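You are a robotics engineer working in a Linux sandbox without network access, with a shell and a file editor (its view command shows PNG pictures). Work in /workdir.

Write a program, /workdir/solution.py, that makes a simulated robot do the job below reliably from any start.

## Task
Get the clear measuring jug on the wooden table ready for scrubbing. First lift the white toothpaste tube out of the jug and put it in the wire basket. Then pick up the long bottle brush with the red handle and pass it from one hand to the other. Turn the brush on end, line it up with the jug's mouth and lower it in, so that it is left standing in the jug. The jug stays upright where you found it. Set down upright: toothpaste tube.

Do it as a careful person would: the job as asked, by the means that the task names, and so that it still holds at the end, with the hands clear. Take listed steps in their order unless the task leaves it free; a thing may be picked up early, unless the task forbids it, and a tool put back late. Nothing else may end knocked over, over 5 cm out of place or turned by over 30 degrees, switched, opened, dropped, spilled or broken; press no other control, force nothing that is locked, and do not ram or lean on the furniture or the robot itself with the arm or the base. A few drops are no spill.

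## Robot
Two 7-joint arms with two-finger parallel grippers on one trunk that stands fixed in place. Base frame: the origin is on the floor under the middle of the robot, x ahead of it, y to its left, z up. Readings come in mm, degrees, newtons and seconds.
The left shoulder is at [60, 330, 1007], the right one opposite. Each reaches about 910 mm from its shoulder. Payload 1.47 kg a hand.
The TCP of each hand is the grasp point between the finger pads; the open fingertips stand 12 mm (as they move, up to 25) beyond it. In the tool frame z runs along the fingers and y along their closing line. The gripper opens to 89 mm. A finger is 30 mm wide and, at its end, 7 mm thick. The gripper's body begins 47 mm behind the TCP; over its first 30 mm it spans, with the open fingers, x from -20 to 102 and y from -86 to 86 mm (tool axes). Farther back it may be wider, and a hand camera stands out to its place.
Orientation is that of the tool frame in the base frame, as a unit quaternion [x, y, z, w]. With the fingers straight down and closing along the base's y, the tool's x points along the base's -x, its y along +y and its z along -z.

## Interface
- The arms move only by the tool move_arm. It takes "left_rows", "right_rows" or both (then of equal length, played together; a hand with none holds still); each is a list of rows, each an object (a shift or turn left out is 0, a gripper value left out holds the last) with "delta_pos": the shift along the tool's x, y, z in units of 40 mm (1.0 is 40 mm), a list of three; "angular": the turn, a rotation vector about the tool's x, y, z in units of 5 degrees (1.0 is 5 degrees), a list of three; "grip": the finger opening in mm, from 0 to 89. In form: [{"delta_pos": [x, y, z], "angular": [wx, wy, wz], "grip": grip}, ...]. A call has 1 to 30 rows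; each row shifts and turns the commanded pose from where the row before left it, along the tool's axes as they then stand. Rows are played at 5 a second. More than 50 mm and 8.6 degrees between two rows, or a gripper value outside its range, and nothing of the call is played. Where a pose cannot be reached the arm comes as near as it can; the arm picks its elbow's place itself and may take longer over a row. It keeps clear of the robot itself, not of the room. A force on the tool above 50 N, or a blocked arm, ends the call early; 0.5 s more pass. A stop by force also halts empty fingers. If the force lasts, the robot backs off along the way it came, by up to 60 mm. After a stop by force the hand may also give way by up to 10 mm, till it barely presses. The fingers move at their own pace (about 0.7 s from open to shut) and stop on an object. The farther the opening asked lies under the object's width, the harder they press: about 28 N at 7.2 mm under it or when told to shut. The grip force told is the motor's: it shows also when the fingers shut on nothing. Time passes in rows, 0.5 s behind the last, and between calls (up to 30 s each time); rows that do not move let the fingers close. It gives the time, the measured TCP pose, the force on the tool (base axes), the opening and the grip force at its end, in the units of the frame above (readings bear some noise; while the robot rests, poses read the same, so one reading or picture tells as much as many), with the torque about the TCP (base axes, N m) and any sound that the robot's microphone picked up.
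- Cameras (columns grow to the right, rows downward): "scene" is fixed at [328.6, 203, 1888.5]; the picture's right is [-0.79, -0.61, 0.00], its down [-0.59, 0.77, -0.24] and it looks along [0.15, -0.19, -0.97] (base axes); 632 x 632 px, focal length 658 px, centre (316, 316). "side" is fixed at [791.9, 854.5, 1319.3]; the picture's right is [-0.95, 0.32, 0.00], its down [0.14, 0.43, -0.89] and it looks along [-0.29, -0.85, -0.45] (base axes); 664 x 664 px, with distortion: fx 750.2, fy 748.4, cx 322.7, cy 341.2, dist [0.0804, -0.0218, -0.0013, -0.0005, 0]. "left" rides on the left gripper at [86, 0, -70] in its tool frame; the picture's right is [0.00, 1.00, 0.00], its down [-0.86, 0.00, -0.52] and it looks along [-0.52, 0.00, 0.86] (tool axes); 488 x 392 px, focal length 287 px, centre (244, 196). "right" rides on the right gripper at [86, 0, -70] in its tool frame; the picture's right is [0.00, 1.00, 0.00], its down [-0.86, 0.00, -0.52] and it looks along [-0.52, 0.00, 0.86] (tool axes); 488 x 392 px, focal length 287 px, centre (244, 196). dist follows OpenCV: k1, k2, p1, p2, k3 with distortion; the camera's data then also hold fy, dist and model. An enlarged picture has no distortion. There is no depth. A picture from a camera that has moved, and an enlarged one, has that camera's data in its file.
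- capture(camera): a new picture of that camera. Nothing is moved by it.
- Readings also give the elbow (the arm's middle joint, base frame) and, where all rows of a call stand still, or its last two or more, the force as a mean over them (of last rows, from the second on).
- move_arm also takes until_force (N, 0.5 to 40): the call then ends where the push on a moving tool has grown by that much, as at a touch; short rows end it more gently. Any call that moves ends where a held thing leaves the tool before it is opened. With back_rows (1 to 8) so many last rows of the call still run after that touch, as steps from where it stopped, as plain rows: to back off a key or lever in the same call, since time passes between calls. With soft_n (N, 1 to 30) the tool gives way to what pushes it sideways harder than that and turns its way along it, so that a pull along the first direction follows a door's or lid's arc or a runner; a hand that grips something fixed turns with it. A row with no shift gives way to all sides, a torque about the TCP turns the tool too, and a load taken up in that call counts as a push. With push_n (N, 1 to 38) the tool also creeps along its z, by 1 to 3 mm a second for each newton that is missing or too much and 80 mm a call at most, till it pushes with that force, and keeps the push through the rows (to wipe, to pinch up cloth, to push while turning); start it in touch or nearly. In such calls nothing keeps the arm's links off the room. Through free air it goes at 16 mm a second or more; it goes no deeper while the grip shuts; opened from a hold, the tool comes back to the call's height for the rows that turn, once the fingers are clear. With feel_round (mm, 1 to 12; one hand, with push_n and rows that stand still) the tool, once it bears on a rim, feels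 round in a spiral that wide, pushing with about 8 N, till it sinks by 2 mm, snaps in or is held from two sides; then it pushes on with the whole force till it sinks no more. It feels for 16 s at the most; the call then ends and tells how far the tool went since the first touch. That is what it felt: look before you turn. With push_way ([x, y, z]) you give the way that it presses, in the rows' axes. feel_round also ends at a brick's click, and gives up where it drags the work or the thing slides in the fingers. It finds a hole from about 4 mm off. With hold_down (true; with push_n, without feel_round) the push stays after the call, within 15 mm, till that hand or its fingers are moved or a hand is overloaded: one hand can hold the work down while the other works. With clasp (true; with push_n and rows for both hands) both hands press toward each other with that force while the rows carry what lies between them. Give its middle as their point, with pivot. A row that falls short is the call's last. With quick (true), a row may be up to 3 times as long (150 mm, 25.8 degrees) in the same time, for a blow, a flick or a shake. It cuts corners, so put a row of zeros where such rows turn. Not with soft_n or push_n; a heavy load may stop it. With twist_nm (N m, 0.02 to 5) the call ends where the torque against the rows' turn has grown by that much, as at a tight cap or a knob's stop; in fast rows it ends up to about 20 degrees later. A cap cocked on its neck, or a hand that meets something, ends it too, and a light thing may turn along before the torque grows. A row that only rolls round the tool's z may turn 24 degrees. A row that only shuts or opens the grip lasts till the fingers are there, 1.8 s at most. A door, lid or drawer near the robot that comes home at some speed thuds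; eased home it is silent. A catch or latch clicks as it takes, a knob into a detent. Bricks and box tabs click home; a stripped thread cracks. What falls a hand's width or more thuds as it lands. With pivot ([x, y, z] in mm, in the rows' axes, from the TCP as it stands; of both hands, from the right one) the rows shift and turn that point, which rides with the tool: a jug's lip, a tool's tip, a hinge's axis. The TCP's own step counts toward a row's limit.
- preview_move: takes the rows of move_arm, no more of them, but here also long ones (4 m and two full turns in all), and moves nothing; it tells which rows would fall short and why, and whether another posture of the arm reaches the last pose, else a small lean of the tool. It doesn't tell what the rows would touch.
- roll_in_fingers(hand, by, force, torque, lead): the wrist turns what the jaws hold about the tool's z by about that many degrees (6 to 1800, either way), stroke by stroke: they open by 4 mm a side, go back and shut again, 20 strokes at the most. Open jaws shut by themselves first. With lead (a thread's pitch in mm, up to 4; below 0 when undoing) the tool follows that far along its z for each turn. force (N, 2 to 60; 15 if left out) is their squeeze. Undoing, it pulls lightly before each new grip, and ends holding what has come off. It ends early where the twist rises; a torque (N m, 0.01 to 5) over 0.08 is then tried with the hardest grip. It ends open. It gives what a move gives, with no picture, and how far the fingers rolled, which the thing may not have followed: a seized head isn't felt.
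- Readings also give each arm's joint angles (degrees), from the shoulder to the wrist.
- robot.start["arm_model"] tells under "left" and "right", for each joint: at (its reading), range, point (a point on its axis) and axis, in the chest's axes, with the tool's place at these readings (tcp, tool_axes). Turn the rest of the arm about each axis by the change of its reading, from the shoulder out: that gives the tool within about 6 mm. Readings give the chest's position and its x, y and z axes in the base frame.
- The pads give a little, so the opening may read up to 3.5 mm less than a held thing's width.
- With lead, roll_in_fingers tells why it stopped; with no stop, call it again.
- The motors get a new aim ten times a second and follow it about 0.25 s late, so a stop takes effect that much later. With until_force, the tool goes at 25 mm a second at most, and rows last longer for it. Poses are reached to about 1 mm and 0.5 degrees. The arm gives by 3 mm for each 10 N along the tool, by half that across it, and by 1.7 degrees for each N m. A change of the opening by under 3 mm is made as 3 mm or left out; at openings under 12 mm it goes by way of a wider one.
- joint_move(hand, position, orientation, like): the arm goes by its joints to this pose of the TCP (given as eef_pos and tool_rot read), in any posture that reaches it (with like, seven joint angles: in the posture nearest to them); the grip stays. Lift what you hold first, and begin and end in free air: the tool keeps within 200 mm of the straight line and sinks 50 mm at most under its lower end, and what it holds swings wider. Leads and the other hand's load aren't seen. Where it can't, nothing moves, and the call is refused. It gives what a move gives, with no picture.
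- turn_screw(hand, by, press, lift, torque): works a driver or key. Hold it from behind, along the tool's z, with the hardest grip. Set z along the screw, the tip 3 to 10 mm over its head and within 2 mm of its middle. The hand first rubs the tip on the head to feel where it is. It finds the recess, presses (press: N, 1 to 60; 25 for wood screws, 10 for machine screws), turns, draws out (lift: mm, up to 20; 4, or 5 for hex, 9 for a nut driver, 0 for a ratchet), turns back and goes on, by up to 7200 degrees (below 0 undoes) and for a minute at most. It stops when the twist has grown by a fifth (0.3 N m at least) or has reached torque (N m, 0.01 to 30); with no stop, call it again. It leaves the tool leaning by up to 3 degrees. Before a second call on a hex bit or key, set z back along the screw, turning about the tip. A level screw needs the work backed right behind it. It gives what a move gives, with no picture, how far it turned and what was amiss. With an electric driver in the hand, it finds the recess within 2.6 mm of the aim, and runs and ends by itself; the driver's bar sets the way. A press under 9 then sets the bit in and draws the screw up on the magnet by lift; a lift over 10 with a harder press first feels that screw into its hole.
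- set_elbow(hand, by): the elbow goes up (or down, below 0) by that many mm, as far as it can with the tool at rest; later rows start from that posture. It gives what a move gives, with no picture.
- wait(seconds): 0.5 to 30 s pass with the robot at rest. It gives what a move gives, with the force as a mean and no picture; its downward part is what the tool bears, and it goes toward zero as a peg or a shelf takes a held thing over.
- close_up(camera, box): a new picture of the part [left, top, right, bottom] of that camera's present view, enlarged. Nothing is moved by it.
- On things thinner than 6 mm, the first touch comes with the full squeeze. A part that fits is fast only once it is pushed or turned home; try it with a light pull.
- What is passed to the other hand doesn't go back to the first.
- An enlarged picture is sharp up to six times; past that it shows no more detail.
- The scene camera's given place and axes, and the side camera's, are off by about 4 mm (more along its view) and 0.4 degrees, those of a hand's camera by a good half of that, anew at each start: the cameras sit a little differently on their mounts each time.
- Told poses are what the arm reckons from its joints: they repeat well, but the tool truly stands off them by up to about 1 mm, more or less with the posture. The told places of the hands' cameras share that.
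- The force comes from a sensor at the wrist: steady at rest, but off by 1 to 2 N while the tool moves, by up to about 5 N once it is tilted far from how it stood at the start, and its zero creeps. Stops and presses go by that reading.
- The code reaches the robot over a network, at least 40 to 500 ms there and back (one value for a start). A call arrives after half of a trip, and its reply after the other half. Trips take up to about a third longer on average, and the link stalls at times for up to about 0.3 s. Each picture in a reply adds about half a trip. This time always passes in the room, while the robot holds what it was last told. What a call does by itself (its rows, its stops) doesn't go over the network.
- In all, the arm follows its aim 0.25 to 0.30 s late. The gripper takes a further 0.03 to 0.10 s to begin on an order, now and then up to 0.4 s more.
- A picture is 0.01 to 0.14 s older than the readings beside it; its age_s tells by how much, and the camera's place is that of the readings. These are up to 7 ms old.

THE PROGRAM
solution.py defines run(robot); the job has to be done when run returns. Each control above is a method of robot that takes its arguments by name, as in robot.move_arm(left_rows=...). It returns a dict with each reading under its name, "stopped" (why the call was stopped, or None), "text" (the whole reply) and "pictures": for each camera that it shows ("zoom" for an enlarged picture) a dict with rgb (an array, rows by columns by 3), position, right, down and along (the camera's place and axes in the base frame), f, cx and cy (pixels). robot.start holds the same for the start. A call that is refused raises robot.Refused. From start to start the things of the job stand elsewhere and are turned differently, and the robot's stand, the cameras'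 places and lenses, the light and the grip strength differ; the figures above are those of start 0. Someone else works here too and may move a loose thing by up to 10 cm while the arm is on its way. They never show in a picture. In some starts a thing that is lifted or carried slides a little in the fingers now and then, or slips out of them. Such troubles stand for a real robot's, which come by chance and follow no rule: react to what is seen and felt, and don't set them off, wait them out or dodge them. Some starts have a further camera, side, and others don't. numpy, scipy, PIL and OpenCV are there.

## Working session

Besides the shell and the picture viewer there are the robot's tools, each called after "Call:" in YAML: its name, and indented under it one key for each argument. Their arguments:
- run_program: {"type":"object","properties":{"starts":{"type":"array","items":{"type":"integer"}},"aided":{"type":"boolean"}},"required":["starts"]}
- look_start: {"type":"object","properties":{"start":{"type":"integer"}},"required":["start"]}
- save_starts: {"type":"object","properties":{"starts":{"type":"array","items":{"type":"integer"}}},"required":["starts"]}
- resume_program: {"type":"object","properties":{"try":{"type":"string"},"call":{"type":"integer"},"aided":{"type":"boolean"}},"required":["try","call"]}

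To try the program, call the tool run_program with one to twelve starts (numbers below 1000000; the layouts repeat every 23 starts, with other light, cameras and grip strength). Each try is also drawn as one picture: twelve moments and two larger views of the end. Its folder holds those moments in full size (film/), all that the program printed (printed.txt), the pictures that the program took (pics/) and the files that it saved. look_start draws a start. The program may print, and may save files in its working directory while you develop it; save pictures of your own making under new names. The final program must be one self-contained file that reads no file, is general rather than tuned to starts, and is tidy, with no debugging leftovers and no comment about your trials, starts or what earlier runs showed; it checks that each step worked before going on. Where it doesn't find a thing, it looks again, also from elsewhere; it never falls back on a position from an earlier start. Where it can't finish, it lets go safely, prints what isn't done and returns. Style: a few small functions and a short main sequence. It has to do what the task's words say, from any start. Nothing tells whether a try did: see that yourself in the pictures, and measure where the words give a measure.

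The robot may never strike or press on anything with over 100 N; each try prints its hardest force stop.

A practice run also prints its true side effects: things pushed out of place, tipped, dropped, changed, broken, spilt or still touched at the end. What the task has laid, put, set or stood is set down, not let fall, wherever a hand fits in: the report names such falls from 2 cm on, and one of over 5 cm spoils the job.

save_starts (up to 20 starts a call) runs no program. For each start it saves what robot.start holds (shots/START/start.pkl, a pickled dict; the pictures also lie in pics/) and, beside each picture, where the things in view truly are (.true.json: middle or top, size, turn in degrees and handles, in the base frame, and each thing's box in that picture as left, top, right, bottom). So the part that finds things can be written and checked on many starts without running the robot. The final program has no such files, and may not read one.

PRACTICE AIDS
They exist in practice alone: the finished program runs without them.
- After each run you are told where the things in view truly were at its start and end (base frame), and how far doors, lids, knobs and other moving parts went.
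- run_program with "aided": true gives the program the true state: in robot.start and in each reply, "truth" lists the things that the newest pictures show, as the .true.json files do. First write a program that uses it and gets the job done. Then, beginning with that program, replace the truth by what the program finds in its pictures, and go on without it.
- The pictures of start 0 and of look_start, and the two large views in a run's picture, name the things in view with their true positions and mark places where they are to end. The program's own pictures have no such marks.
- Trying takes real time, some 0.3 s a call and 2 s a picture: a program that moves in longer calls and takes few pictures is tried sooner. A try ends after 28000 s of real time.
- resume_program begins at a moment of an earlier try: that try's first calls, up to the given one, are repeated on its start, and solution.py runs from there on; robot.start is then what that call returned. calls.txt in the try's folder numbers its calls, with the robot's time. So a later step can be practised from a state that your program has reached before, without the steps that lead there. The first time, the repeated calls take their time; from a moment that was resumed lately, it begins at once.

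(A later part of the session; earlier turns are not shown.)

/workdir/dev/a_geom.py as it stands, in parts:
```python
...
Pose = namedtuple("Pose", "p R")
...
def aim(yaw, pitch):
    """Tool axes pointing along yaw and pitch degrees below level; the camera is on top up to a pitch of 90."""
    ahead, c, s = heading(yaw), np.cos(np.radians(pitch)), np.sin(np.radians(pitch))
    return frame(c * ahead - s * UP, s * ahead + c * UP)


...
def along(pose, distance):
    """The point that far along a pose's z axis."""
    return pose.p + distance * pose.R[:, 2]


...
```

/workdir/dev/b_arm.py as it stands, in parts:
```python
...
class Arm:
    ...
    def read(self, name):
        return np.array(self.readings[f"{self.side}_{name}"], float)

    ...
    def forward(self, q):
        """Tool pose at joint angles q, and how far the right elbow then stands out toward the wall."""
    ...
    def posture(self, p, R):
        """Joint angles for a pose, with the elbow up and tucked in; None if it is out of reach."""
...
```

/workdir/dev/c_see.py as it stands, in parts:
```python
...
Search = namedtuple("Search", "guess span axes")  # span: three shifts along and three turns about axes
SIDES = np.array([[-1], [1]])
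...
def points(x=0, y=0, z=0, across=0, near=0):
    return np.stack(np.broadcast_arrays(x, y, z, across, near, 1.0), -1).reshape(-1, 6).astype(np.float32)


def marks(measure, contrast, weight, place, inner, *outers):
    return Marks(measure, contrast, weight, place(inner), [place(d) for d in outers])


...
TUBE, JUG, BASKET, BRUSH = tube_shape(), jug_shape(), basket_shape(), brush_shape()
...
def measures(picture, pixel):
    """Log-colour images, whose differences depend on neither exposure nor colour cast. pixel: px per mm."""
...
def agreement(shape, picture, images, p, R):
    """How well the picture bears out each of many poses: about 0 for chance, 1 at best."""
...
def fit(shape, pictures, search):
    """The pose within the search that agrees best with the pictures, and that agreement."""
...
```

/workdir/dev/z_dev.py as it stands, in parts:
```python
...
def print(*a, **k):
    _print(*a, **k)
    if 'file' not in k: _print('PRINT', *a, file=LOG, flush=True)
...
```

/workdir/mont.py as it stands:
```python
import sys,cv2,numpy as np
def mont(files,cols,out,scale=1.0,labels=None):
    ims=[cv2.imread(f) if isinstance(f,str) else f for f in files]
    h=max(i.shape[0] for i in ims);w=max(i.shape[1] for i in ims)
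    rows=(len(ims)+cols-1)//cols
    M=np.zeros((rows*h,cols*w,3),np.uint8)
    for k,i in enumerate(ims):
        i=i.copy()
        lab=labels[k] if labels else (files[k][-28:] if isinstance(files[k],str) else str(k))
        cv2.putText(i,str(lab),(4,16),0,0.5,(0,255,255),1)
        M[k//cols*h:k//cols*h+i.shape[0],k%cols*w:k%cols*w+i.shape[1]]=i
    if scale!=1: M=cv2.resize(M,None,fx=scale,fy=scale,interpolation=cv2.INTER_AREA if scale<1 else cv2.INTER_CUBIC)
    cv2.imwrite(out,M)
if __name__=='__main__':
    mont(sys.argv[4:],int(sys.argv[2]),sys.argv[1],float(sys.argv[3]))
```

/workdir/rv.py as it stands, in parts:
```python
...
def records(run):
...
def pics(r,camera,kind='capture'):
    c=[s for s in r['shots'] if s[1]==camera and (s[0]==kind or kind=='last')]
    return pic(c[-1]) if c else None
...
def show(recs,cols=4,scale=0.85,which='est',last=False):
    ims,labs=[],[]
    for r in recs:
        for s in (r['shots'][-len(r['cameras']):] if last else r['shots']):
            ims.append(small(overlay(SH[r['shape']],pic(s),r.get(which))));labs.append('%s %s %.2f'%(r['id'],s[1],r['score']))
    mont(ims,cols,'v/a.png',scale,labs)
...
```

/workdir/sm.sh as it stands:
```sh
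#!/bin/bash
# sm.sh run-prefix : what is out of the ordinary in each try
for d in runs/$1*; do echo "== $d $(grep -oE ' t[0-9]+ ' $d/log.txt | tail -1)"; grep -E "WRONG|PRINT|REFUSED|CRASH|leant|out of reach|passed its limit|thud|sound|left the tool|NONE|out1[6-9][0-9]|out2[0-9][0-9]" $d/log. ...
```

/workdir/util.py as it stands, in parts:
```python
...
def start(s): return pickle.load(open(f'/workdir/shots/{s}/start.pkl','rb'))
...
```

Call:
run_program:
  starts: [13,11,4,12,6,10,14,17]
  aided: true

```text
start 13: the program ran to its end; ended at 191 s after 103 calls; force stops 0; side effects: none; picture: runs/023_start13/film.png
truly, at the start (base frame, mm): toothpaste tube middle [730.0, 185.0, 836.0], turned -90.0 degrees; basket top [535.0, -164.0, 755.0], turned -126.0 degrees; bottle brush middle [592.0, 326.0, 782.0], turned -177.0 degrees; measuring jug middle [730.0, 170.0, 822.0], turned -90.0 degrees
truly, at the end (base frame, mm): toothpaste tube middle [545.0, -171.0, 837.0], turned -71.0 degrees; basket top [535.0, -164.0, 755.0], turned -126.0 degrees; bottle brush middle [722.0, 192.0, 915.0], turned -54.0 degrees; measuring jug middle [730.0, 170.0, 822.0], turned -90.0 degrees; wire basket middle [535.0, -164.0, 825.0], turned -126.0 degrees; yellow bottle lid middle [994.0, 381.0, 907.0], turned to -0.0 degrees (shut 0.0, open 150.0)
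truly, parts that move: navy bottle lid turns from 0 (shut) to 150 (open) degrees: -0 at the start, -0 to -0 on the way, -0 at the end; navy bottle lid turns from 0 (shut) to 150 (open) degrees: -0 at the start, -0 to -0 on the way, -0 at the end; yellow bottle lid turns from 0 (shut) to 150 (open) degrees: -0 at the start, -0 to -0 on the way, -0 at the end; cream bottle lid turns from 0 (shut) to 150 (open) degrees: -0 at the start, -0 to -0 on the way, -0 at the end; navy bottle lid turns from 0 (shut) to 150 (open) degrees: -0 at the start, -0 to -0 on the way, -0 at the end
Done.

start 11: the program ran to its end; ended at 146 s after 88 calls; force stops 0; side effects: none; picture: runs/023_start11/film.png
truly, at the start (base frame, mm): toothpaste tube middle [730.0, 9.0, 836.0], turned -90.0 degrees; basket top [583.0, -437.0, 755.0], turned 157.0 degrees; bottle brush middle [524.0, 228.0, 782.0], turned 48.0 degrees; measuring jug middle [730.0, -6.0, 822.0], turned -90.0 degrees
truly, at the end (base frame, mm): toothpaste tube middle [611.0, -448.0, 837.0], turned -103.0 degrees; basket top [583.0, -437.0, 755.0], turned 157.0 degrees; bottle brush middle [727.0, 19.0, 915.0], turned -71.0 degrees; measuring jug middle [730.0, -6.0, 822.0], turned -90.0 degrees; yellow bottle lid middle [994.0, 204.0, 907.0], turned to -0.0 degrees (shut 0.0, open 150.0)
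truly, parts that move: navy bottle lid turns from 0 (shut) to 150 (open) degrees: -0 at the start, -0 to -0 on the way, -0 at the end; navy bottle lid turns from 0 (shut) to 150 (open) degrees: -0 at the start, -0 to -0 on the way, -0 at the end; cream bottle lid turns from 0 (shut) to 150 (open) degrees: -0 at the start, -0 to -0 on the way, -0 at the end; yellow bottle lid turns from 0 (shut) to 150 (open) degrees: -0 at the start, -0 to -0 on the way, -0 at the end; navy bottle lid turns from 0 (shut) to 150 (open) degrees: -0 at the start, -0 to -0 on the way, -0 at the end
Done.

start 4: the program ran to its end; ended at 203 s after 135 calls; force stops 0; side effects: none; picture: runs/023_start4/film.png
truly, at the start (base frame, mm): toothpaste tube middle [780.0, 93.0, 836.0], turned -90.0 degrees; basket top [593.0, -296.0, 755.0], turned -160.0 degrees; bottle brush middle [557.0, 207.0, 782.0], turned 100.0 degrees; measuring jug middle [780.0, 78.0, 822.0], turned -90.0 degrees; wire basket middle [593.0, -296.0, 825.0], turned -160.0 degrees
truly, at the end (base frame, mm): toothpaste tube middle [609.0, -290.0, 837.0], turned -86.0 degrees; basket top [593.0, -296.0, 755.0], turned -160.0 degrees; bottle brush middle [794.0, 81.0, 915.0], turned 161.0 degrees; measuring jug middle [785.0, 71.0, 822.0], turned -90.0 degrees; wire basket middle [593.0, -296.0, 825.0], turned -160.0 degrees; yellow bottle lid middle [1044.0, 289.0, 907.0], turned to -0.0 degrees (shut 0.0, open 150.0)
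truly, parts that move: navy bottle lid turns from 0 (shut) to 150 (open) degrees: -0 at the start, -0 to -0 on the way, -0 at the end; navy bottle lid turns from 0 (shut) to 150 (open) degrees: -0 at the start, -0 to -0 on the way, -0 at the end; cream bottle lid turns from 0 (shut) to 150 (open) degrees: -0 at the start, -0 to -0 on the way, -0 at the end; yellow bottle lid turns from 0 (shut) to 150 (open) degrees: -0 at the start, -0 to -0 on the way, -0 at the end; navy bottle lid turns from 0 (shut) to 150 (open) degrees: -0 at the start, -0 to -0 on the way, -0 at the end
move_brush: the brush slipped out of the left hand
move_brush: the brush slipped out of the left hand
Done.

start 12: the program ran to its end; ended at 282 s after 145 calls; force stops 0; side effects: none; picture: runs/023_start12/film.png
truly, at the start (base frame, mm): toothpaste tube middle [730.0, 93.0, 836.0], turned -90.0 degrees; basket top [572.0, -363.0, 755.0], turned -38.0 degrees; bottle brush middle [575.0, 143.0, 782.0], turned -88.0 degrees; measuring jug middle [730.0, 78.0, 822.0], turned -90.0 degrees
truly, at the end (base frame, mm): toothpaste tube middle [573.0, -354.0, 837.0], turned -93.0 degrees; basket top [572.0, -363.0, 755.0], turned -38.0 degrees; bottle brush middle [728.0, 95.0, 915.0], turned -55.0 degrees; measuring jug middle [730.0, 78.0, 822.0], turned -90.0 degrees; yellow bottle lid middle [994.0, 289.0, 907.0], turned to -0.0 degrees (shut 0.0, open 150.0)
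truly, parts that move: navy bottle lid turns from 0 (shut) to 150 (open) degrees: -0 at the start, -0 to -0 on the way, -0 at the end; navy bottle lid turns from 0 (shut) to 150 (open) degrees: -0 at the start, -0 to -0 on the way, -0 at the end; cream bottle lid turns from 0 (shut) to 150 (open) degrees: -0 at the start, -0 to -0 on the way, -0 at the end; yellow bottle lid turns from 0 (shut) to 150 (open) degrees: -0 at the start, -0 to -0 on the way, -0 at the end; navy bottle lid turns from 0 (shut) to 150 (open) degrees: -0 at the start, -0 to -0 on the way, -0 at the end
move_tube: the toothpaste tube slipped out of the right hand
move_brush: the brush slipped out of the left hand
Done.

start 6: the program ran to its end; ended at 181 s after 96 calls; force stops 0; side effects: none; picture: runs/023_start6/film.png
truly, at the start (base frame, mm): toothpaste tube middle [730.0, 108.0, 836.0], turned -90.0 degrees; basket top [582.0, -380.0, 755.0], turned 9.0 degrees; bottle brush middle [513.0, 145.0, 782.0], turned 122.0 degrees; measuring jug middle [730.0, 93.0, 822.0], turned -90.0 degrees; wire basket middle [582.0, -380.0, 825.0], turned 9.0 degrees
truly, at the end (base frame, mm): toothpaste tube middle [594.0, -381.0, 837.0], turned -93.0 degrees; basket top [582.0, -380.0, 755.0], turned 9.0 degrees; bottle brush middle [729.0, 116.0, 915.0], turned -58.0 degrees; measuring jug middle [730.0, 93.0, 822.0], turned -90.0 degrees; yellow bottle lid middle [994.0, 303.0, 907.0], turned to -0.0 degrees (shut 0.0, open 150.0)
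truly, parts that move: navy bottle lid turns from 0 (shut) to 150 (open) degrees: -0 at the start, -0 to -0 on the way, -0 at the end; navy bottle lid turns from 0 (shut) to 150 (open) degrees: -0 at the start, -0 to -0 on the way, -0 at the end; cream bottle lid turns from 0 (shut) to 150 (open) degrees: -0 at the start, -0 to -0 on the way, -0 at the end; yellow bottle lid turns from 0 (shut) to 150 (open) degrees: -0 at the start, -0 to -0 on the way, -0 at the end; navy bottle lid turns from 0 (shut) to 150 (open) degrees: -0 at the start, -0 to -0 on the way, -0 at the end
Done.

start 10: the program ran to its end; ended at 149 s after 92 calls; force stops 0; side effects: none; picture: runs/023_start10/film.png
truly, at the start (base frame, mm): toothpaste tube middle [730.0, 74.0, 836.0], turned -90.0 degrees; basket top [509.0, -226.0, 755.0], turned 82.0 degrees; bottle brush middle [466.0, 155.0, 782.0], turned -94.0 degrees; measuring jug middle [730.0, 59.0, 822.0], turned -90.0 degrees; wire basket middle [509.0, -226.0, 825.0], turned 82.0 degrees
truly, at the end (base frame, mm): toothpaste tube middle [557.0, -219.0, 837.0], turned -76.0 degrees; basket top [509.0, -226.0, 755.0], turned 82.0 degrees; bottle brush middle [723.0, 81.0, 915.0], turned -58.0 degrees; measuring jug middle [730.0, 59.0, 822.0], turned -90.0 degrees; wire basket middle [509.0, -226.0, 825.0], turned 82.0 degrees; yellow bottle lid middle [994.0, 270.0, 907.0], turned to -0.0 degrees (shut 0.0, open 150.0)
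truly, parts that move: navy bottle lid turns from 0 (shut) to 150 (open) degrees: -0 at the start, -0 to -0 on the way, -0 at the end; navy bottle lid turns from 0 (shut) to 150 (open) degrees: -0 at the start, -0 to -0 on the way, -0 at the end; cream bottle lid turns from 0 (shut) to 150 (open) degrees: -0 at the start, -0 to -0 on the way, -0 at the end; yellow bottle lid turns from 0 (shut) to 150 (open) degrees: -0 at the start, -0 to -0 on the way, -0 at the end; navy bottle lid turns from 0 (shut) to 150 (open) degrees: -0 at the start, -0 to -0 on the way, -0 at the end
Done.

start 14: the program ran to its end; ended at 169 s after 103 calls; force stops 0; side effects: toothpaste tube tipped; picture: runs/023_start14/film.png
truly, at the start (base frame, mm): toothpaste tube middle [730.0, 93.0, 836.0], turned -90.0 degrees; basket top [653.0, -263.0, 755.0], turned 93.0 degrees; bottle brush middle [560.0, 198.0, 782.0], turned 85.0 degrees; measuring jug middle [730.0, 78.0, 822.0], turned -90.0 degrees
truly, at the end (base frame, mm): toothpaste tube middle [639.0, -306.0, 766.0], turned -37.0 degrees; basket top [653.0, -264.0, 755.0], turned 93.0 degrees; bottle brush middle [560.0, 198.0, 782.0], turned 85.0 degrees; measuring jug middle [730.0, 78.0, 822.0], turned -90.0 degrees; wire basket middle [653.0, -264.0, 825.0], turned 93.0 degrees
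truly, parts that move: navy bottle lid turns from 0 (shut) to 150 (open) degrees: -0 at the start, -0 to -0 on the way, -0 at the end; navy bottle lid turns from 0 (shut) to 150 (open) degrees: -0 at the start, -0 to -0 on the way, -0 at the end; cream bottle lid turns from 0 (shut) to 150 (open) degrees: -0 at the start, -0 to -0 on the way, -0 at the end; yellow bottle lid turns from 0 (shut) to 150 (open) degrees: -0 at the start, -0 to -0 on the way, -0 at the end; navy bottle lid turns from 0 (shut) to 150 (open) degrees: -0 at the start, -0 to -0 on the way, -0 at the end
move_tube: the toothpaste tube slipped out of the right hand
move_tube: the right hand has no way to get there
move_tube: the right hand has no way to get there
move_tube: the right hand has no way to get there
move_tube: the right hand has no way to get there
move_tube: the right hand has no way to get there
Not done: the tube is not standing in the basket, and the brush is not in the jug.

start 17: the program ran to its end; ended at 144 s after 90 calls; force stops 0; side effects: none; picture: runs/023_start17/film.png
truly, at the start (base frame, mm): toothpaste tube middle [780.0, -13.0, 836.0], turned -90.0 degrees; basket top [650.0, -402.0, 755.0], turned 8.0 degrees; bottle brush middle [677.0, 269.0, 782.0], turned 27.0 degrees; measuring jug middle [780.0, -28.0, 822.0], turned -90.0 degrees
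truly, at the end (base frame, mm): toothpaste tube middle [663.0, -406.0, 837.0], turned -95.0 degrees; basket top [650.0, -402.0, 755.0], turned 8.0 degrees; bottle brush middle [777.0, -3.0, 915.0], turned -66.0 degrees; measuring jug middle [780.0, -28.0, 822.0], turned -90.0 degrees; wire basket middle [650.0, -402.0, 825.0], turned 8.0 degrees; yellow bottle lid middle [1044.0, 182.0, 907.0], turned to -0.0 degrees (shut 0.0, open 150.0)
truly, parts that move: navy bottle lid turns from 0 (shut) to 150 (open) degrees: -0 at the start, -0 to -0 on the way, -0 at the end; navy bottle lid turns from 0 (shut) to 150 (open) degrees: -0 at the start, -0 to -0 on the way, -0 at the end; cream bottle lid turns from 0 (shut) to 150 (open) degrees: -0 at the start, -0 to -0 on the way, -0 at the end; yellow bottle lid turns from 0 (shut) to 150 (open) degrees: -0 at the start, -0 to -0 on the way, -0 at the end; navy bottle lid turns from 0 (shut) to 150 (open) degrees: -0 at the start, -0 to -0 on the way, -0 at the end
Done.
```

```bash
cd /workdir; ./sm.sh 023 150 | grep -v "tube right t[0-9] \|no way to get"; grep -h "asket" runs/023*/log.txt | grep SPOT | sed -E "s/ p \[.*err/ err/; s/SPOT#[0-9]+ asket//; s/  +/ /g" | sort | uniq | cut -c1-70 | awk '{printf "%s | ", $0}'; echo; for r in 4 12 14; do echo $r; grep -B3 "left the tool\|slipped" runs/023_start$r/log.txt | grep -v SPOT | sed -E "s/ q \[[^]]*\]//; s/  +/ /g" | cut -c1-170; done
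```

```text
== runs/023_start10  t146 
PRINT Done.
== runs/023_start11  t143 
join R t7 [520 -250 1250] y5 p62 op 88.8 0.1 q [9 -18 2 99 -2 71 6] out177 
move R t60 [609 -449 906] y-12 p35 op 55.5 20.0 q [-19 14 7 145 2 -34 -3] out171 stopped in row 20 (right hand): the force on the tool changed by as m
wait R t61 [609 -449 906] y-12 p35 op 55.5 20.7 q [-19 14 7 145 3 -34 -3] out171 
move R t62 [609 -448 905] y-12 p35 op 71.5 0.0 q [-19 14 7 145 3 -34 -4] out171 
move R t64 [610 -449 1000] y-12 p35 op 71.5 0.2 q [-20 -2 7 143 -3 -16 3] out165 
PRINT Done.
== runs/023_start12  t277 
join R t7 [520 -251 1249] y5 p62 op 88.8 0.1 q [7 -18 3 99 -1 71 5] out193 
move R t45 [727 91 985] y0 p35 op 48.3 0.1 q [67 49 -45 78 -12 19 57] out-98 stopped in row 5 (right hand): the held thing left the tool; the commande
PRINT move_tube: the toothpaste tube slipped out of the right hand
move L t165 [579 169 859] y-89 p86 op 0.0 21.1 q [11 20 6 110 3 49 -76] out0 stopped in row 5 (left hand): the held thing left the tool; the commanded
PRINT move_brush: the brush slipped out of the left hand
SPOT#20 brush left t190 0.32/0.33 NONE p [532 270 762] tilt 94 (true 99) err [7 -4 -1] 6deg
PRINT Done.
== runs/023_start13  t187 
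SPOT#9 tube left+right t79 0.59/0.62/0.59 NONE p [546 -166 754] tilt 0 (true 0) err [1 5 0] 59deg
SPOT#10 tube left+right t92 0.35/0.45/0.51 NONE p [529 -4 764] tilt 60 (true 0) err [47 134 -32] 39deg
PRINT Done.
== runs/023_start14  t169 
SPOT#0 asket right t6 0.65/0.66 ok p [687 -262 750] tilt 0 (true 0) err [34 1 0] 0deg WRONG
SPOT#6 asket left+right t39 0.37/0.38/0.35 ok p [689 -266 750] tilt 0 (true 0) err [36 -3 0] 0deg WRONG
move R t48 [674 -260 1025] y7 p36 op 49.3 0.2 q [7 5 1 130 11 -8 -9] out132 stopped in row 16 (right hand): the held thing left the tool; the commande
PRINT move_tube: the toothpaste tube slipped out of the right hand
SPOT#14 asket right t126 0.59/0.59/0.59 ok p [686 -262 750] tilt 0 (true 0) err [33 2 0] 0deg WRONG
PRINT Not done: the tube is not standing in the basket, and the brush is not in the jug.
== runs/023_start17  t141 
join R t6 [520 -250 1250] y5 p62 op 88.8 0.0 q [7 -18 3 99 -2 71 5] out191 
move R t57 [669 -402 906] y-7 p37 op 55.5 16.7 q [-14 20 10 134 7 -27 -8] out168 stopped in row 19 (right hand): the force on the tool changed by as m
wait R t58 [668 -403 906] y-7 p37 op 55.5 17.1 q [-15 20 10 134 7 -26 -8] out168 
move R t59 [668 -403 905] y-7 p37 op 71.8 0.0 q [-15 20 10 134 7 -26 -8] out168 
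move R t61 [668 -402 1000] y-7 p37 op 71.8 0.0 q [-10 6 5 132 11 -11 -10] out163 
PRINT Done.
== runs/023_start4  t199 
join R t7 [520 -250 1249] y5 p62 op 88.7 0.0 q [5 -18 5 99 -1 71 5] out161 
move L t97 [613 190 858] y98 p85 op 0.0 22.3 q [15 27 0 99 -5 56 -66] out0 stopped in row 5 (left hand): the held thing left the tool; the commanded p
PRINT move_brush: the brush slipped out of the left hand
move L t125 [616 188 987] y96 p86 op 0.0 22.3 q [13 21 4 86 -6 75 -66] out0 stopped in row 11 (left hand): the held thing left the tool; the commanded
PRINT move_brush: the brush slipped out of the left hand
SPOT#22 brush left t143 0.71/0.71 ok p [650 85 762] tilt 94 (true 93) err [-8 -10 -2] 4deg WRONG
PRINT Done.
== runs/023_start6  t177 
join R t7 [520 -250 1250] y5 p62 op 88.9 0.1 q [7 -18 3 99 -2 71 6] out184 
REFUSED joint_move right [601.8 -377.6 1095.5] it found no way there; nothing moved
join R t62 [602 -380 1092] y-5 p37 op 55.3 19.2 q [-1 -16 -5 139 -6 3 4] out172 
PRINT Done.
 left+right t103 0.38/0.38/0.39 ok err [ 1 -4 0] 1deg |  left+right t39 0.37/0.38/0.35 ok err [36 -3 0] 0deg WRONG |  left+right t41 0.38/0.38/0.39 ok err [-2 -2 0] 0deg |  left+right t42 0.47/0.47/0.47 ok err [-1 0 0] 0deg |  left+right t44 0.31/0.31/0.31 ok err [ 1 -2 0] 0deg |  left+right t44 0.33/0.33/0.33 ok err [0 3 0] 0deg |  left+right t52 0.30/0.30/0.30 ok err [-1 -1 0] 1deg |  left+right t52 0.41/0.41/0.43 ok err [2 8 0] 1deg |  left+right t64 0.37/0.38/0.37 ok err [ 1 -3 0] 0deg |  right t102 0.61/0.61/0.65 ok err [1 0 0] 0deg |  right t126 0.59/0.59/0.59 ok err [33 2 0] 0deg WRONG |  right t148 0.59/0.59/0.61 ok err [1 0 0] 0deg |  right t57 0.60/0.60/0.63 ok err [1 0 0] 0deg |  right t58 0.54/0.54/0.55 ok err [-1 -3 0] 1deg |  right t6 0.54/0.49 ok err [-1 -2 0] 0deg |  right t6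 0.65/0.66 ok err [34 1 0] 0deg WRONG |  right t7 0.55/0.55 ok err [-2 -4 0] 1deg |  right t7 0.56/0.59 ok err [1 0 0] 1deg |  right t7 0.66/0.69 ok err [0 2 0] 0deg |  right t7 0.70/0.75 ok err [2 2 0] 0deg |  right t7 0.72/0.73 ok err [ 3 -3 0] 0deg |  right t7 0.72/0.74 ok err [2 7 0] 0deg |  right t80 0.59/0.59/0.63 ok err [1 0 0] 0deg | 
4
move L t94 [613 190 777] y98 p85 F [ 0.4 -0.1 0.5] op 34.0 0.2 out0 
move L t95 [613 190 777] y98 p85 F [0.1 0.1 0.1] op 3.2 24.7 out0 
move L t97 [613 190 858] y98 p85 F [ 0. 0.3 -0.3] op 0.0 22.3 out0 stopped in row 5 (left hand): the held thing left the tool; the commanded pose i 
PRINT move_brush: the brush slipped out of the left hand
--
move L t121 [616 188 777] y96 p86 F [0. 0. 0.3] op 34.0 0.1 out0 
move L t122 [616 188 777] y96 p86 F [0.1 0.1 0.4] op 3.2 24.7 out0 
move L t125 [616 188 987] y96 p86 F [0.1 0.3 0.1] op 0.0 22.3 out0 stopped in row 11 (left hand): the held thing left the tool; the commanded pose ['heard: thud']
PRINT move_brush: the brush slipped out of the left hand
12
move R t41 [728 92 904] y-0 p35 F [ 0.4 0.4 -0.3] op 72.0 0.0 out-124 
move R t43 [728 91 904] y-0 p35 F [0.3 0.6 0. ] op 55.6 22.2 out-125 
move R t45 [727 91 985] y0 p35 F [ 0.3 0.4 -0.3] op 48.3 0.1 out-98 stopped in row 5 (right hand): the held thing left the tool; the commanded pose 
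PRINT move_tube: the toothpaste tube slipped out of the right hand
--
move L t161 [580 168 779] y-90 p85 F [ 0.3 -0.2 0.4] op 34.4 0.1 out0 
move L t163 [580 168 779] y-90 p85 F [ 0.4 -0.1 0.7] op 3.1 24.6 out0 
move L t165 [579 169 859] y-89 p86 F [ 0. -0.1 0.6] op 0.0 21.1 out0 stopped in row 5 (left hand): the held thing left the tool; the commanded pose i 
PRINT move_brush: the brush slipped out of the left hand
14
wait R t44 [ 676 -262 1087] y6 p37 F [ 0.2 -0.3 -1.3] op 55.6 18.9 out135 
move R t48 [ 674 -260 1025] y7 p36 F [0.1 0.6 0.2] op 49.3 0.2 out132 stopped in row 16 (right hand): the held thing left the tool; the commanded pose ['heard: thud']
PRINT move_tube: the toothpaste tube slipped out of the right hand
```

```bash
cd /workdir; cat > t11.py <<'E'
from rv import *
a=records('runs/023_start13');b=records('runs/023_start14');c=records('runs/023_start12')
r=b[0];print('basket true score',fit(BASKET,[pics(r,'right')],Search(r['true'],(8,8,0,0,0,3),I))[1],r['score'])
r=a[9];print('tube true',fit(TUBE,[pics(r,k,'last') for k in ('left','right')],Search(r['true'],(8,8,0,0,0,10),I))[1])
show([a[9],b[0],b[9],c[20]],cols=4,scale=0.9)
exec(open('dev/b_arm.py').read())
for n in range(23):
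    class R: start=pickle.load(open(f'shots/{n}/start.pkl','rb'))
    rd=dict(R.start);A=Arm(R,'right',rd);q0=A.read('joint angles');q=A.posture(np.array([520,-250,1250.]),aim(5,62))
    print(n,q0[:3].round(),[round(A.forward(q0+s*(q-q0))[1]) for s in (0,.25,.5,1)],end=' | ')
E
OMP_NUM_THREADS=1 python3 t11.py; grep SPOT runs/023_start14/log.txt | sed -n 9,11p
```

```text
basket true score 0.6491314 0.6622518
tube true 0.5887607
0 [ 43. -12.  -6.] [132, 140, 144, 140] | 1 [ 71. -25. -28.] [196, 189, 176, 141] | 2 [ 51. -14. -13.] [146, 151, 151, 140] | 3 [34. -8.  3.] [114, 127, 135, 140] | 4 [ 36. -23.  -4.] [168, 161, 154, 140] | 5 [ 70. -27. -28.] [207, 196, 179, 141] | 6 [ 58. -25. -20.] [196, 184, 170, 140] | 7 [ 44. -13.  -6.] [136, 143, 146, 140] | 8 [ 58. -23. -20.] [186, 178, 167, 140] | 9 [ 62. -32. -24.] [227, 206, 183, 140] | 10 [ 47. -13. -10.] [138, 145, 147, 140] | 11 [ 57. -22. -19.] [183, 176, 166, 140] | 12 [ 67. -27. -25.] [204, 193, 177, 140] | 13 [ 68. -15. -16.] [134, 146, 151, 140] | 14 [ 50. -16. -12.] [153, 155, 153, 140] | 15 [ 44. -12.  -6.] [134, 141, 145, 140] | 16 [ 37. -23.  -4.] [168, 161, 154, 140] | 17 [ 66. -26. -25.] [202, 191, 176, 140] | 18 [ 48. -14. -10.] [140, 146, 148, 140] | 19 [ 57. -24. -19.] [188, 179, 167, 140] | 20 [ 57. -18. -19.] [164, 164, 159, 140] | 21 [ 59. -18. -20.] [164, 164, 160, 140] | 22 [ 61. -21. -21.] [179, 175, 166, 140] | SPOT#8 asket right t57 0.60/0.60/0.63 ok p [ 654 -264  750] tilt 0 (true 0) err [1 0 0] 0deg
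SPOT#9  tube left+right t66 0.45/0.96/0.98 ok p [ 690 -239  780] tilt 96 (true 97) err [0 2 6] 0deg
SPOT#10 asket right t80 0.59/0.59/0.63 ok p [ 654 -264  750] tilt 0 (true 0) err [1 0 0] 0deg
```

View /workdir/v/a.png

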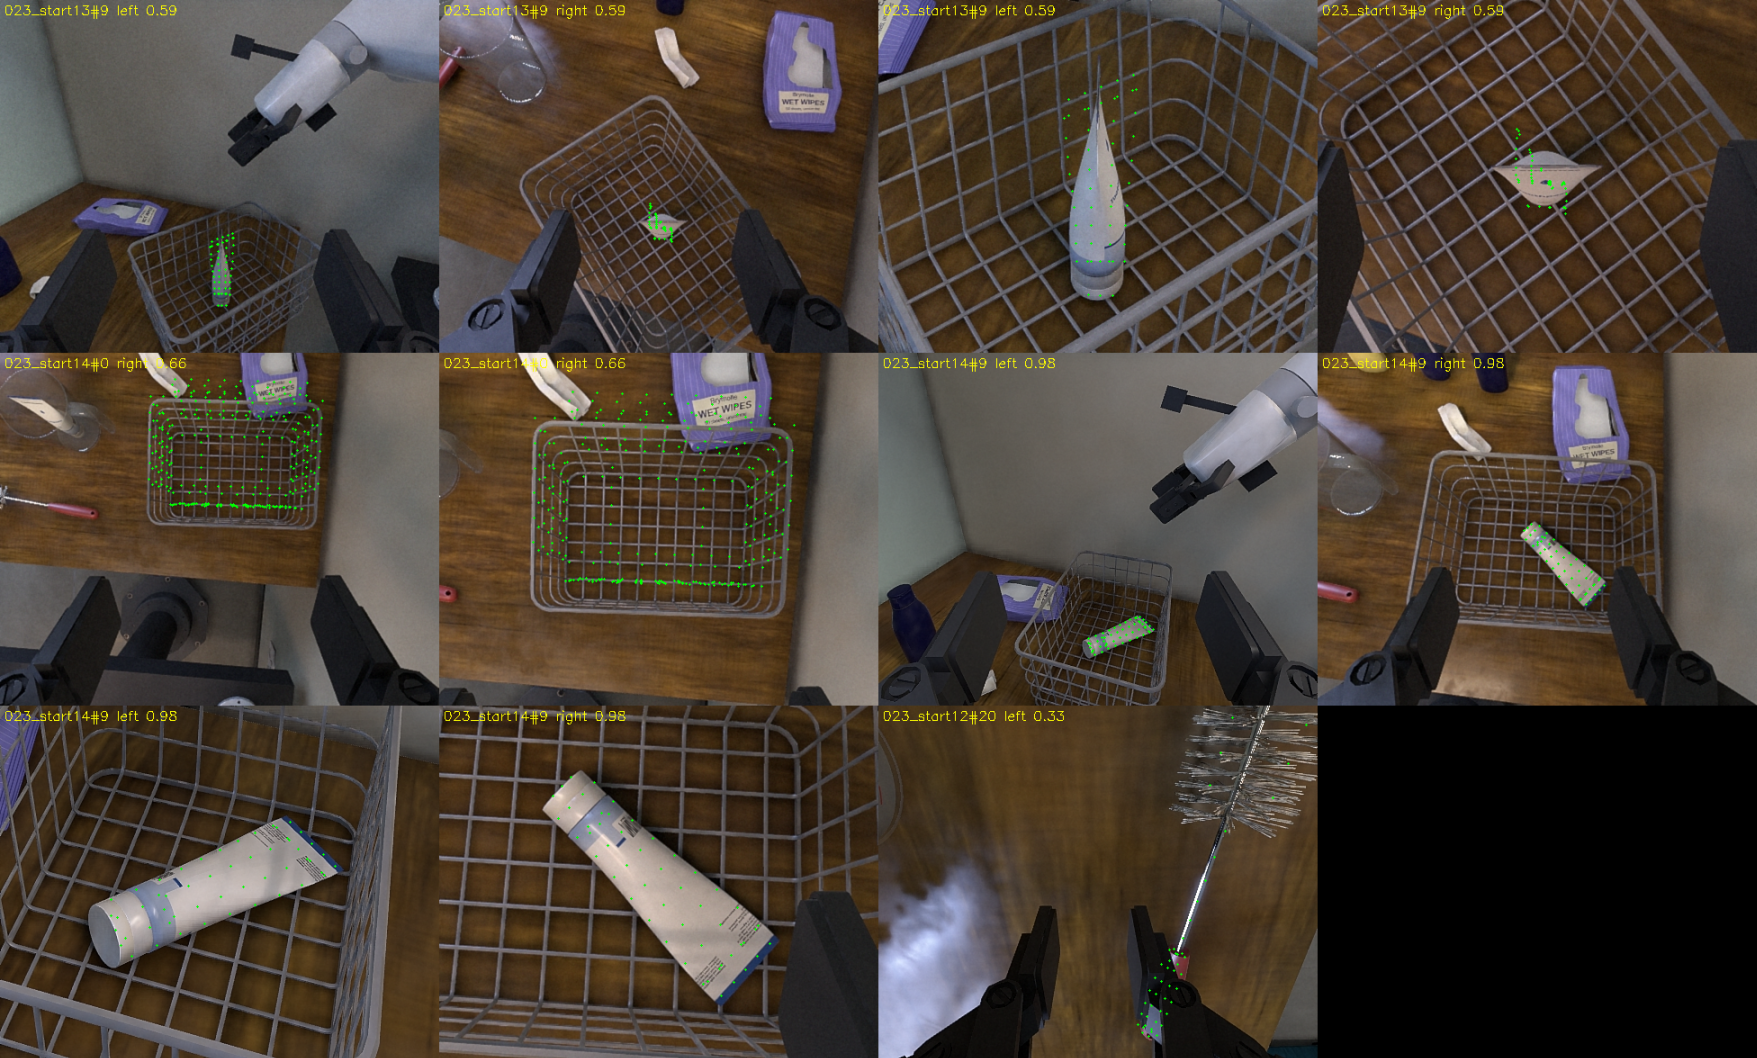

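```bash
cd /workdir; grep -A12 "PRINT move_brush" runs/023_start12/log.txt | tail -4 | cut -c1-130;  grep -A6 "SPOT#19 " runs/023_start12/log.txt | sed -E "s/ F \[[^]]*\]//; s/  +/ /g" | cut -c1-130; cat > t10.py <<'E'
from rv import *
recs=[r for run in sorted(glob.glob('runs/02[0-3]*')) for r in records(run) if r['shape']=='basket' and r['cameras']!=['left']]
top=[r for r in recs if r['cameras']==['right'] and r['t']<10];joint=[r for r in recs if len(r['cameras'])==2]
# collect local optima once, then weigh groups
out=[]
for r in top+joint:
    P=[pics(r,c) for c in r['cameras']];T=r['true']
    cands=[fit(BASKET,P,Search(T,(8,8,0,0,0,3),I))[0]]
    for d in ((32,0),(-32,0),(0,32),(0,-32)): cands.append(fit(BASKET,P,Search(Pose(T.p+T.R@np.r_[d,0],T.R),(12,12,0,0,0,3),I))[0])
    V=[[fit(BASKET._replace(marks=[g]),P,Search(c,(0,0,0,0,0,0),I))[1] if 0 else np.mean([agreement(BASKET._replace(marks=[g]),p,measures(p,p['f']/np.linalg.norm(along(T,90)-p['position'])),c.p[None],c.R[None])[0] for p in P]) for g in BASKET.marks] for c in cands]
    out.append(V)
V=np.array(out);n=len(top)
np.set_printoptions(precision=2)
print('true',V[:n,0].mean(0),V[n:,0].mean(0));print('false',V[:n,1:].mean((0,1)),V[n:,1:].mean((0,1)))
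for w in ((1,1.5,1,1,.5),(2,1,1,1,1),(2,1,.5,.5,1),(2,.5,.5,.5,1),(3,1,.5,.5,.5),(2,1,0,0,1),(1,0,0,0,1),(3,1,1,0,1)):
    S=V@np.array(w)/sum(w);m=S[:,0]-S[:,1:].max(1)
    print(w,'top true %.2f margin min %.2f | joint true min %.2f margin min %.2f'%(S[:n,0].min(),m[:n].min(),S[n:,0].min(),m[n:].min()))
E
OMP_NUM_THREADS=1 python3 t10.py
```

```text
CHOSE cost 2 room 60 [575. 173. 778.] z [ -0.3  -7.8 -99.7] x [ -3.9 -99.6   7.8] 0.2s
join L t185 [575 188 970] y-93 p86 F [ 0.2 -0.4  0.4] op 45.1 0.0 q [  9  12   5 102   4  65 -80] out0  
move L t187 [575 188 970] y-93 p86 F [0.2 0.1 0.6] op 34.0 0.1 q [  9  12   5 102   4  65 -80] out0  
SPOT#19 brush left t187 0.72/0.72 ok p [579 253 762] tilt 94 (true 100) err [ 4 -2 -1] 5deg
SPOT#19 brush left t187 0.72/0.72 ok p [579 253 762] tilt 94 (true 100) err [ 4 -2 -1] 5deg
move L t190 [575 172 828] y-91 p85 op 34.0 0.1 q [ 10 22 6 112 3 44 -79] out0 
SPOT#20 brush left t190 0.32/0.33 NONE p [532 270 762] tilt 94 (true 99) err [ 7 -4 -1] 6deg
SPOT#21 brush scene t190 0.77/0.75 ok p [513 282 762] tilt 94 (true 99) err [-12 8 -1] 5deg
move L t195 [576 184 970] y-90 p86 op 34.0 0.1 q [ 8 12 6 102 3 65 -80] out0 
CHOSE cost 2 room 134 [503. 198. 778.] z [ -0.9 -7.8 -99.7] x [-11.7 -99. 7.8] 0.2s
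join L t197 [505 213 970] y-96 p86 op 34.0 0.1 q [ 7 -2 6 119 5 63 -86] out0 
true [0.8  0.48 0.4  0.84 0.96] [0.25 0.19 0.19 0.44 0.45]
false [0.43 0.35 0.29 0.85 0.77] [0.14 0.15 0.12 0.4  0.4 ]
(1, 1.5, 1, 1, 0.5) top true 0.50 margin min 0.00 | joint true min 0.19 margin min -0.03
(2, 1, 1, 1, 1) top true 0.53 margin min 0.02 | joint true min 0.20 margin min -0.03
(2, 1, 0.5, 0.5, 1) top true 0.56 margin min 0.03 | joint true min 0.19 margin min -0.06
(2, 0.5, 0.5, 0.5, 1) top true 0.57 margin min 0.02 | joint true min 0.20 margin min -0.08
(3, 1, 0.5, 0.5, 0.5) top true 0.52 margin min 0.04 | joint true min 0.17 margin min -0.07
(2, 1, 0, 0, 1) top true 0.60 margin min 0.05 | joint true min 0.18 margin min -0.11
(1, 0, 0, 0, 1) top true 0.70 margin min 0.02 | joint true min 0.25 margin min -0.15
(3, 1, 1, 0, 1) top true 0.52 margin min 0.02 | joint true min 0.15 margin min -0.12
```

```bash
cd /workdir; cat > t10.py <<'E'
from rv import *
np.set_printoptions(precision=2)
recs=[r for run in sorted(glob.glob('runs/02[0-3]*')) for r in records(run) if r['shape']=='basket']
top=[r for r in recs if r['cameras']==['right'] and r['t']<10][::2];left=[r for r in recs if 'left' in r['cameras']][::3]
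def prep(r,c):
    p=pics(r,c,'last');T=fit(BASKET,[p],Search(r['true'],(7,7,0,0,0,2),I))[0]
    return p,measures(p,p['f']/np.linalg.norm(along(T,90)-p['position'])),T
D=[prep(r,'right') for r in top]+[prep(r,'left') for r in left]
long, short = 28.3 * np.arange(-4, 5), 28.3 * np.arange(-2.5, 3)
def sc(place,d):
    S=BASKET._replace(marks=[marks('wire',0.15,1,place,0,-d,d)])
    return np.mean([agreement(S,p,m,T.p[None],T.R[None])[0] for p,m,T in D])
for z0 in (3,38,75,111,147):
    a=max((sc(lambda d:points(long[1:]-14,SIDES*(w+d),z),6),w,z) for z in range(z0-8,z0+9,2) for w in np.arange(93,112,1))
    b=max((sc(lambda d:points(SIDES*(w+d),short[1:]-14,z),6),w,z) for z in range(z0-8,z0+9,2) for w in np.arange(133,152,1))
    print(z0,'%.2f %.0f %.0f'%a,'| %.2f %.0f %.0f'%b)
for z in (20,92,130):
    print(z,'ribs %.2f %.1f'%max((sc(lambda d:points(long*k/28.3+d,SIDES*(97+z/14),z),7),k) for k in np.arange(27,32,.2)),'%.2f %.1f'%max((sc(lambda d:points(SIDES*(137.5+z/14),short*k/28.3+d,z),7),k) for k in np.arange(27,32,.2)))
E
OMP_NUM_THREADS=1 python3 t10.py
```

```text
3 0.59 96 3 | 0.59 136 3
38 0.41 99 38 | 0.46 141 36
75 0.34 102 75 | 0.51 143 75
111 0.29 105 111 | 0.38 145 113
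147 0.43 106 147 | 0.50 147 147
20 ribs 0.52 28.2 0.42 28.2
92 ribs 0.43 28.2 0.40 28.2
130 ribs 0.29 28.0 0.24 28.2
```

```bash
cd /workdir && wc -l dev/*.py
```

```text
   81 dev/a_geom.py
   24 dev/arm.py
  150 dev/b_arm.py
   57 dev/base.py
  185 dev/c_see.py
  132 dev/core.py
  386 dev/d_job.py
   42 dev/e1.py
   29 dev/e2.py
  121 dev/e3.py
   28 dev/e4.py
   27 dev/e5.py
   21 dev/e6.py
  122 dev/e7.py
   28 dev/e8.py
   22 dev/tools.py
   12 dev/x1.py
   77 dev/z_dev.py
 1544 total
```

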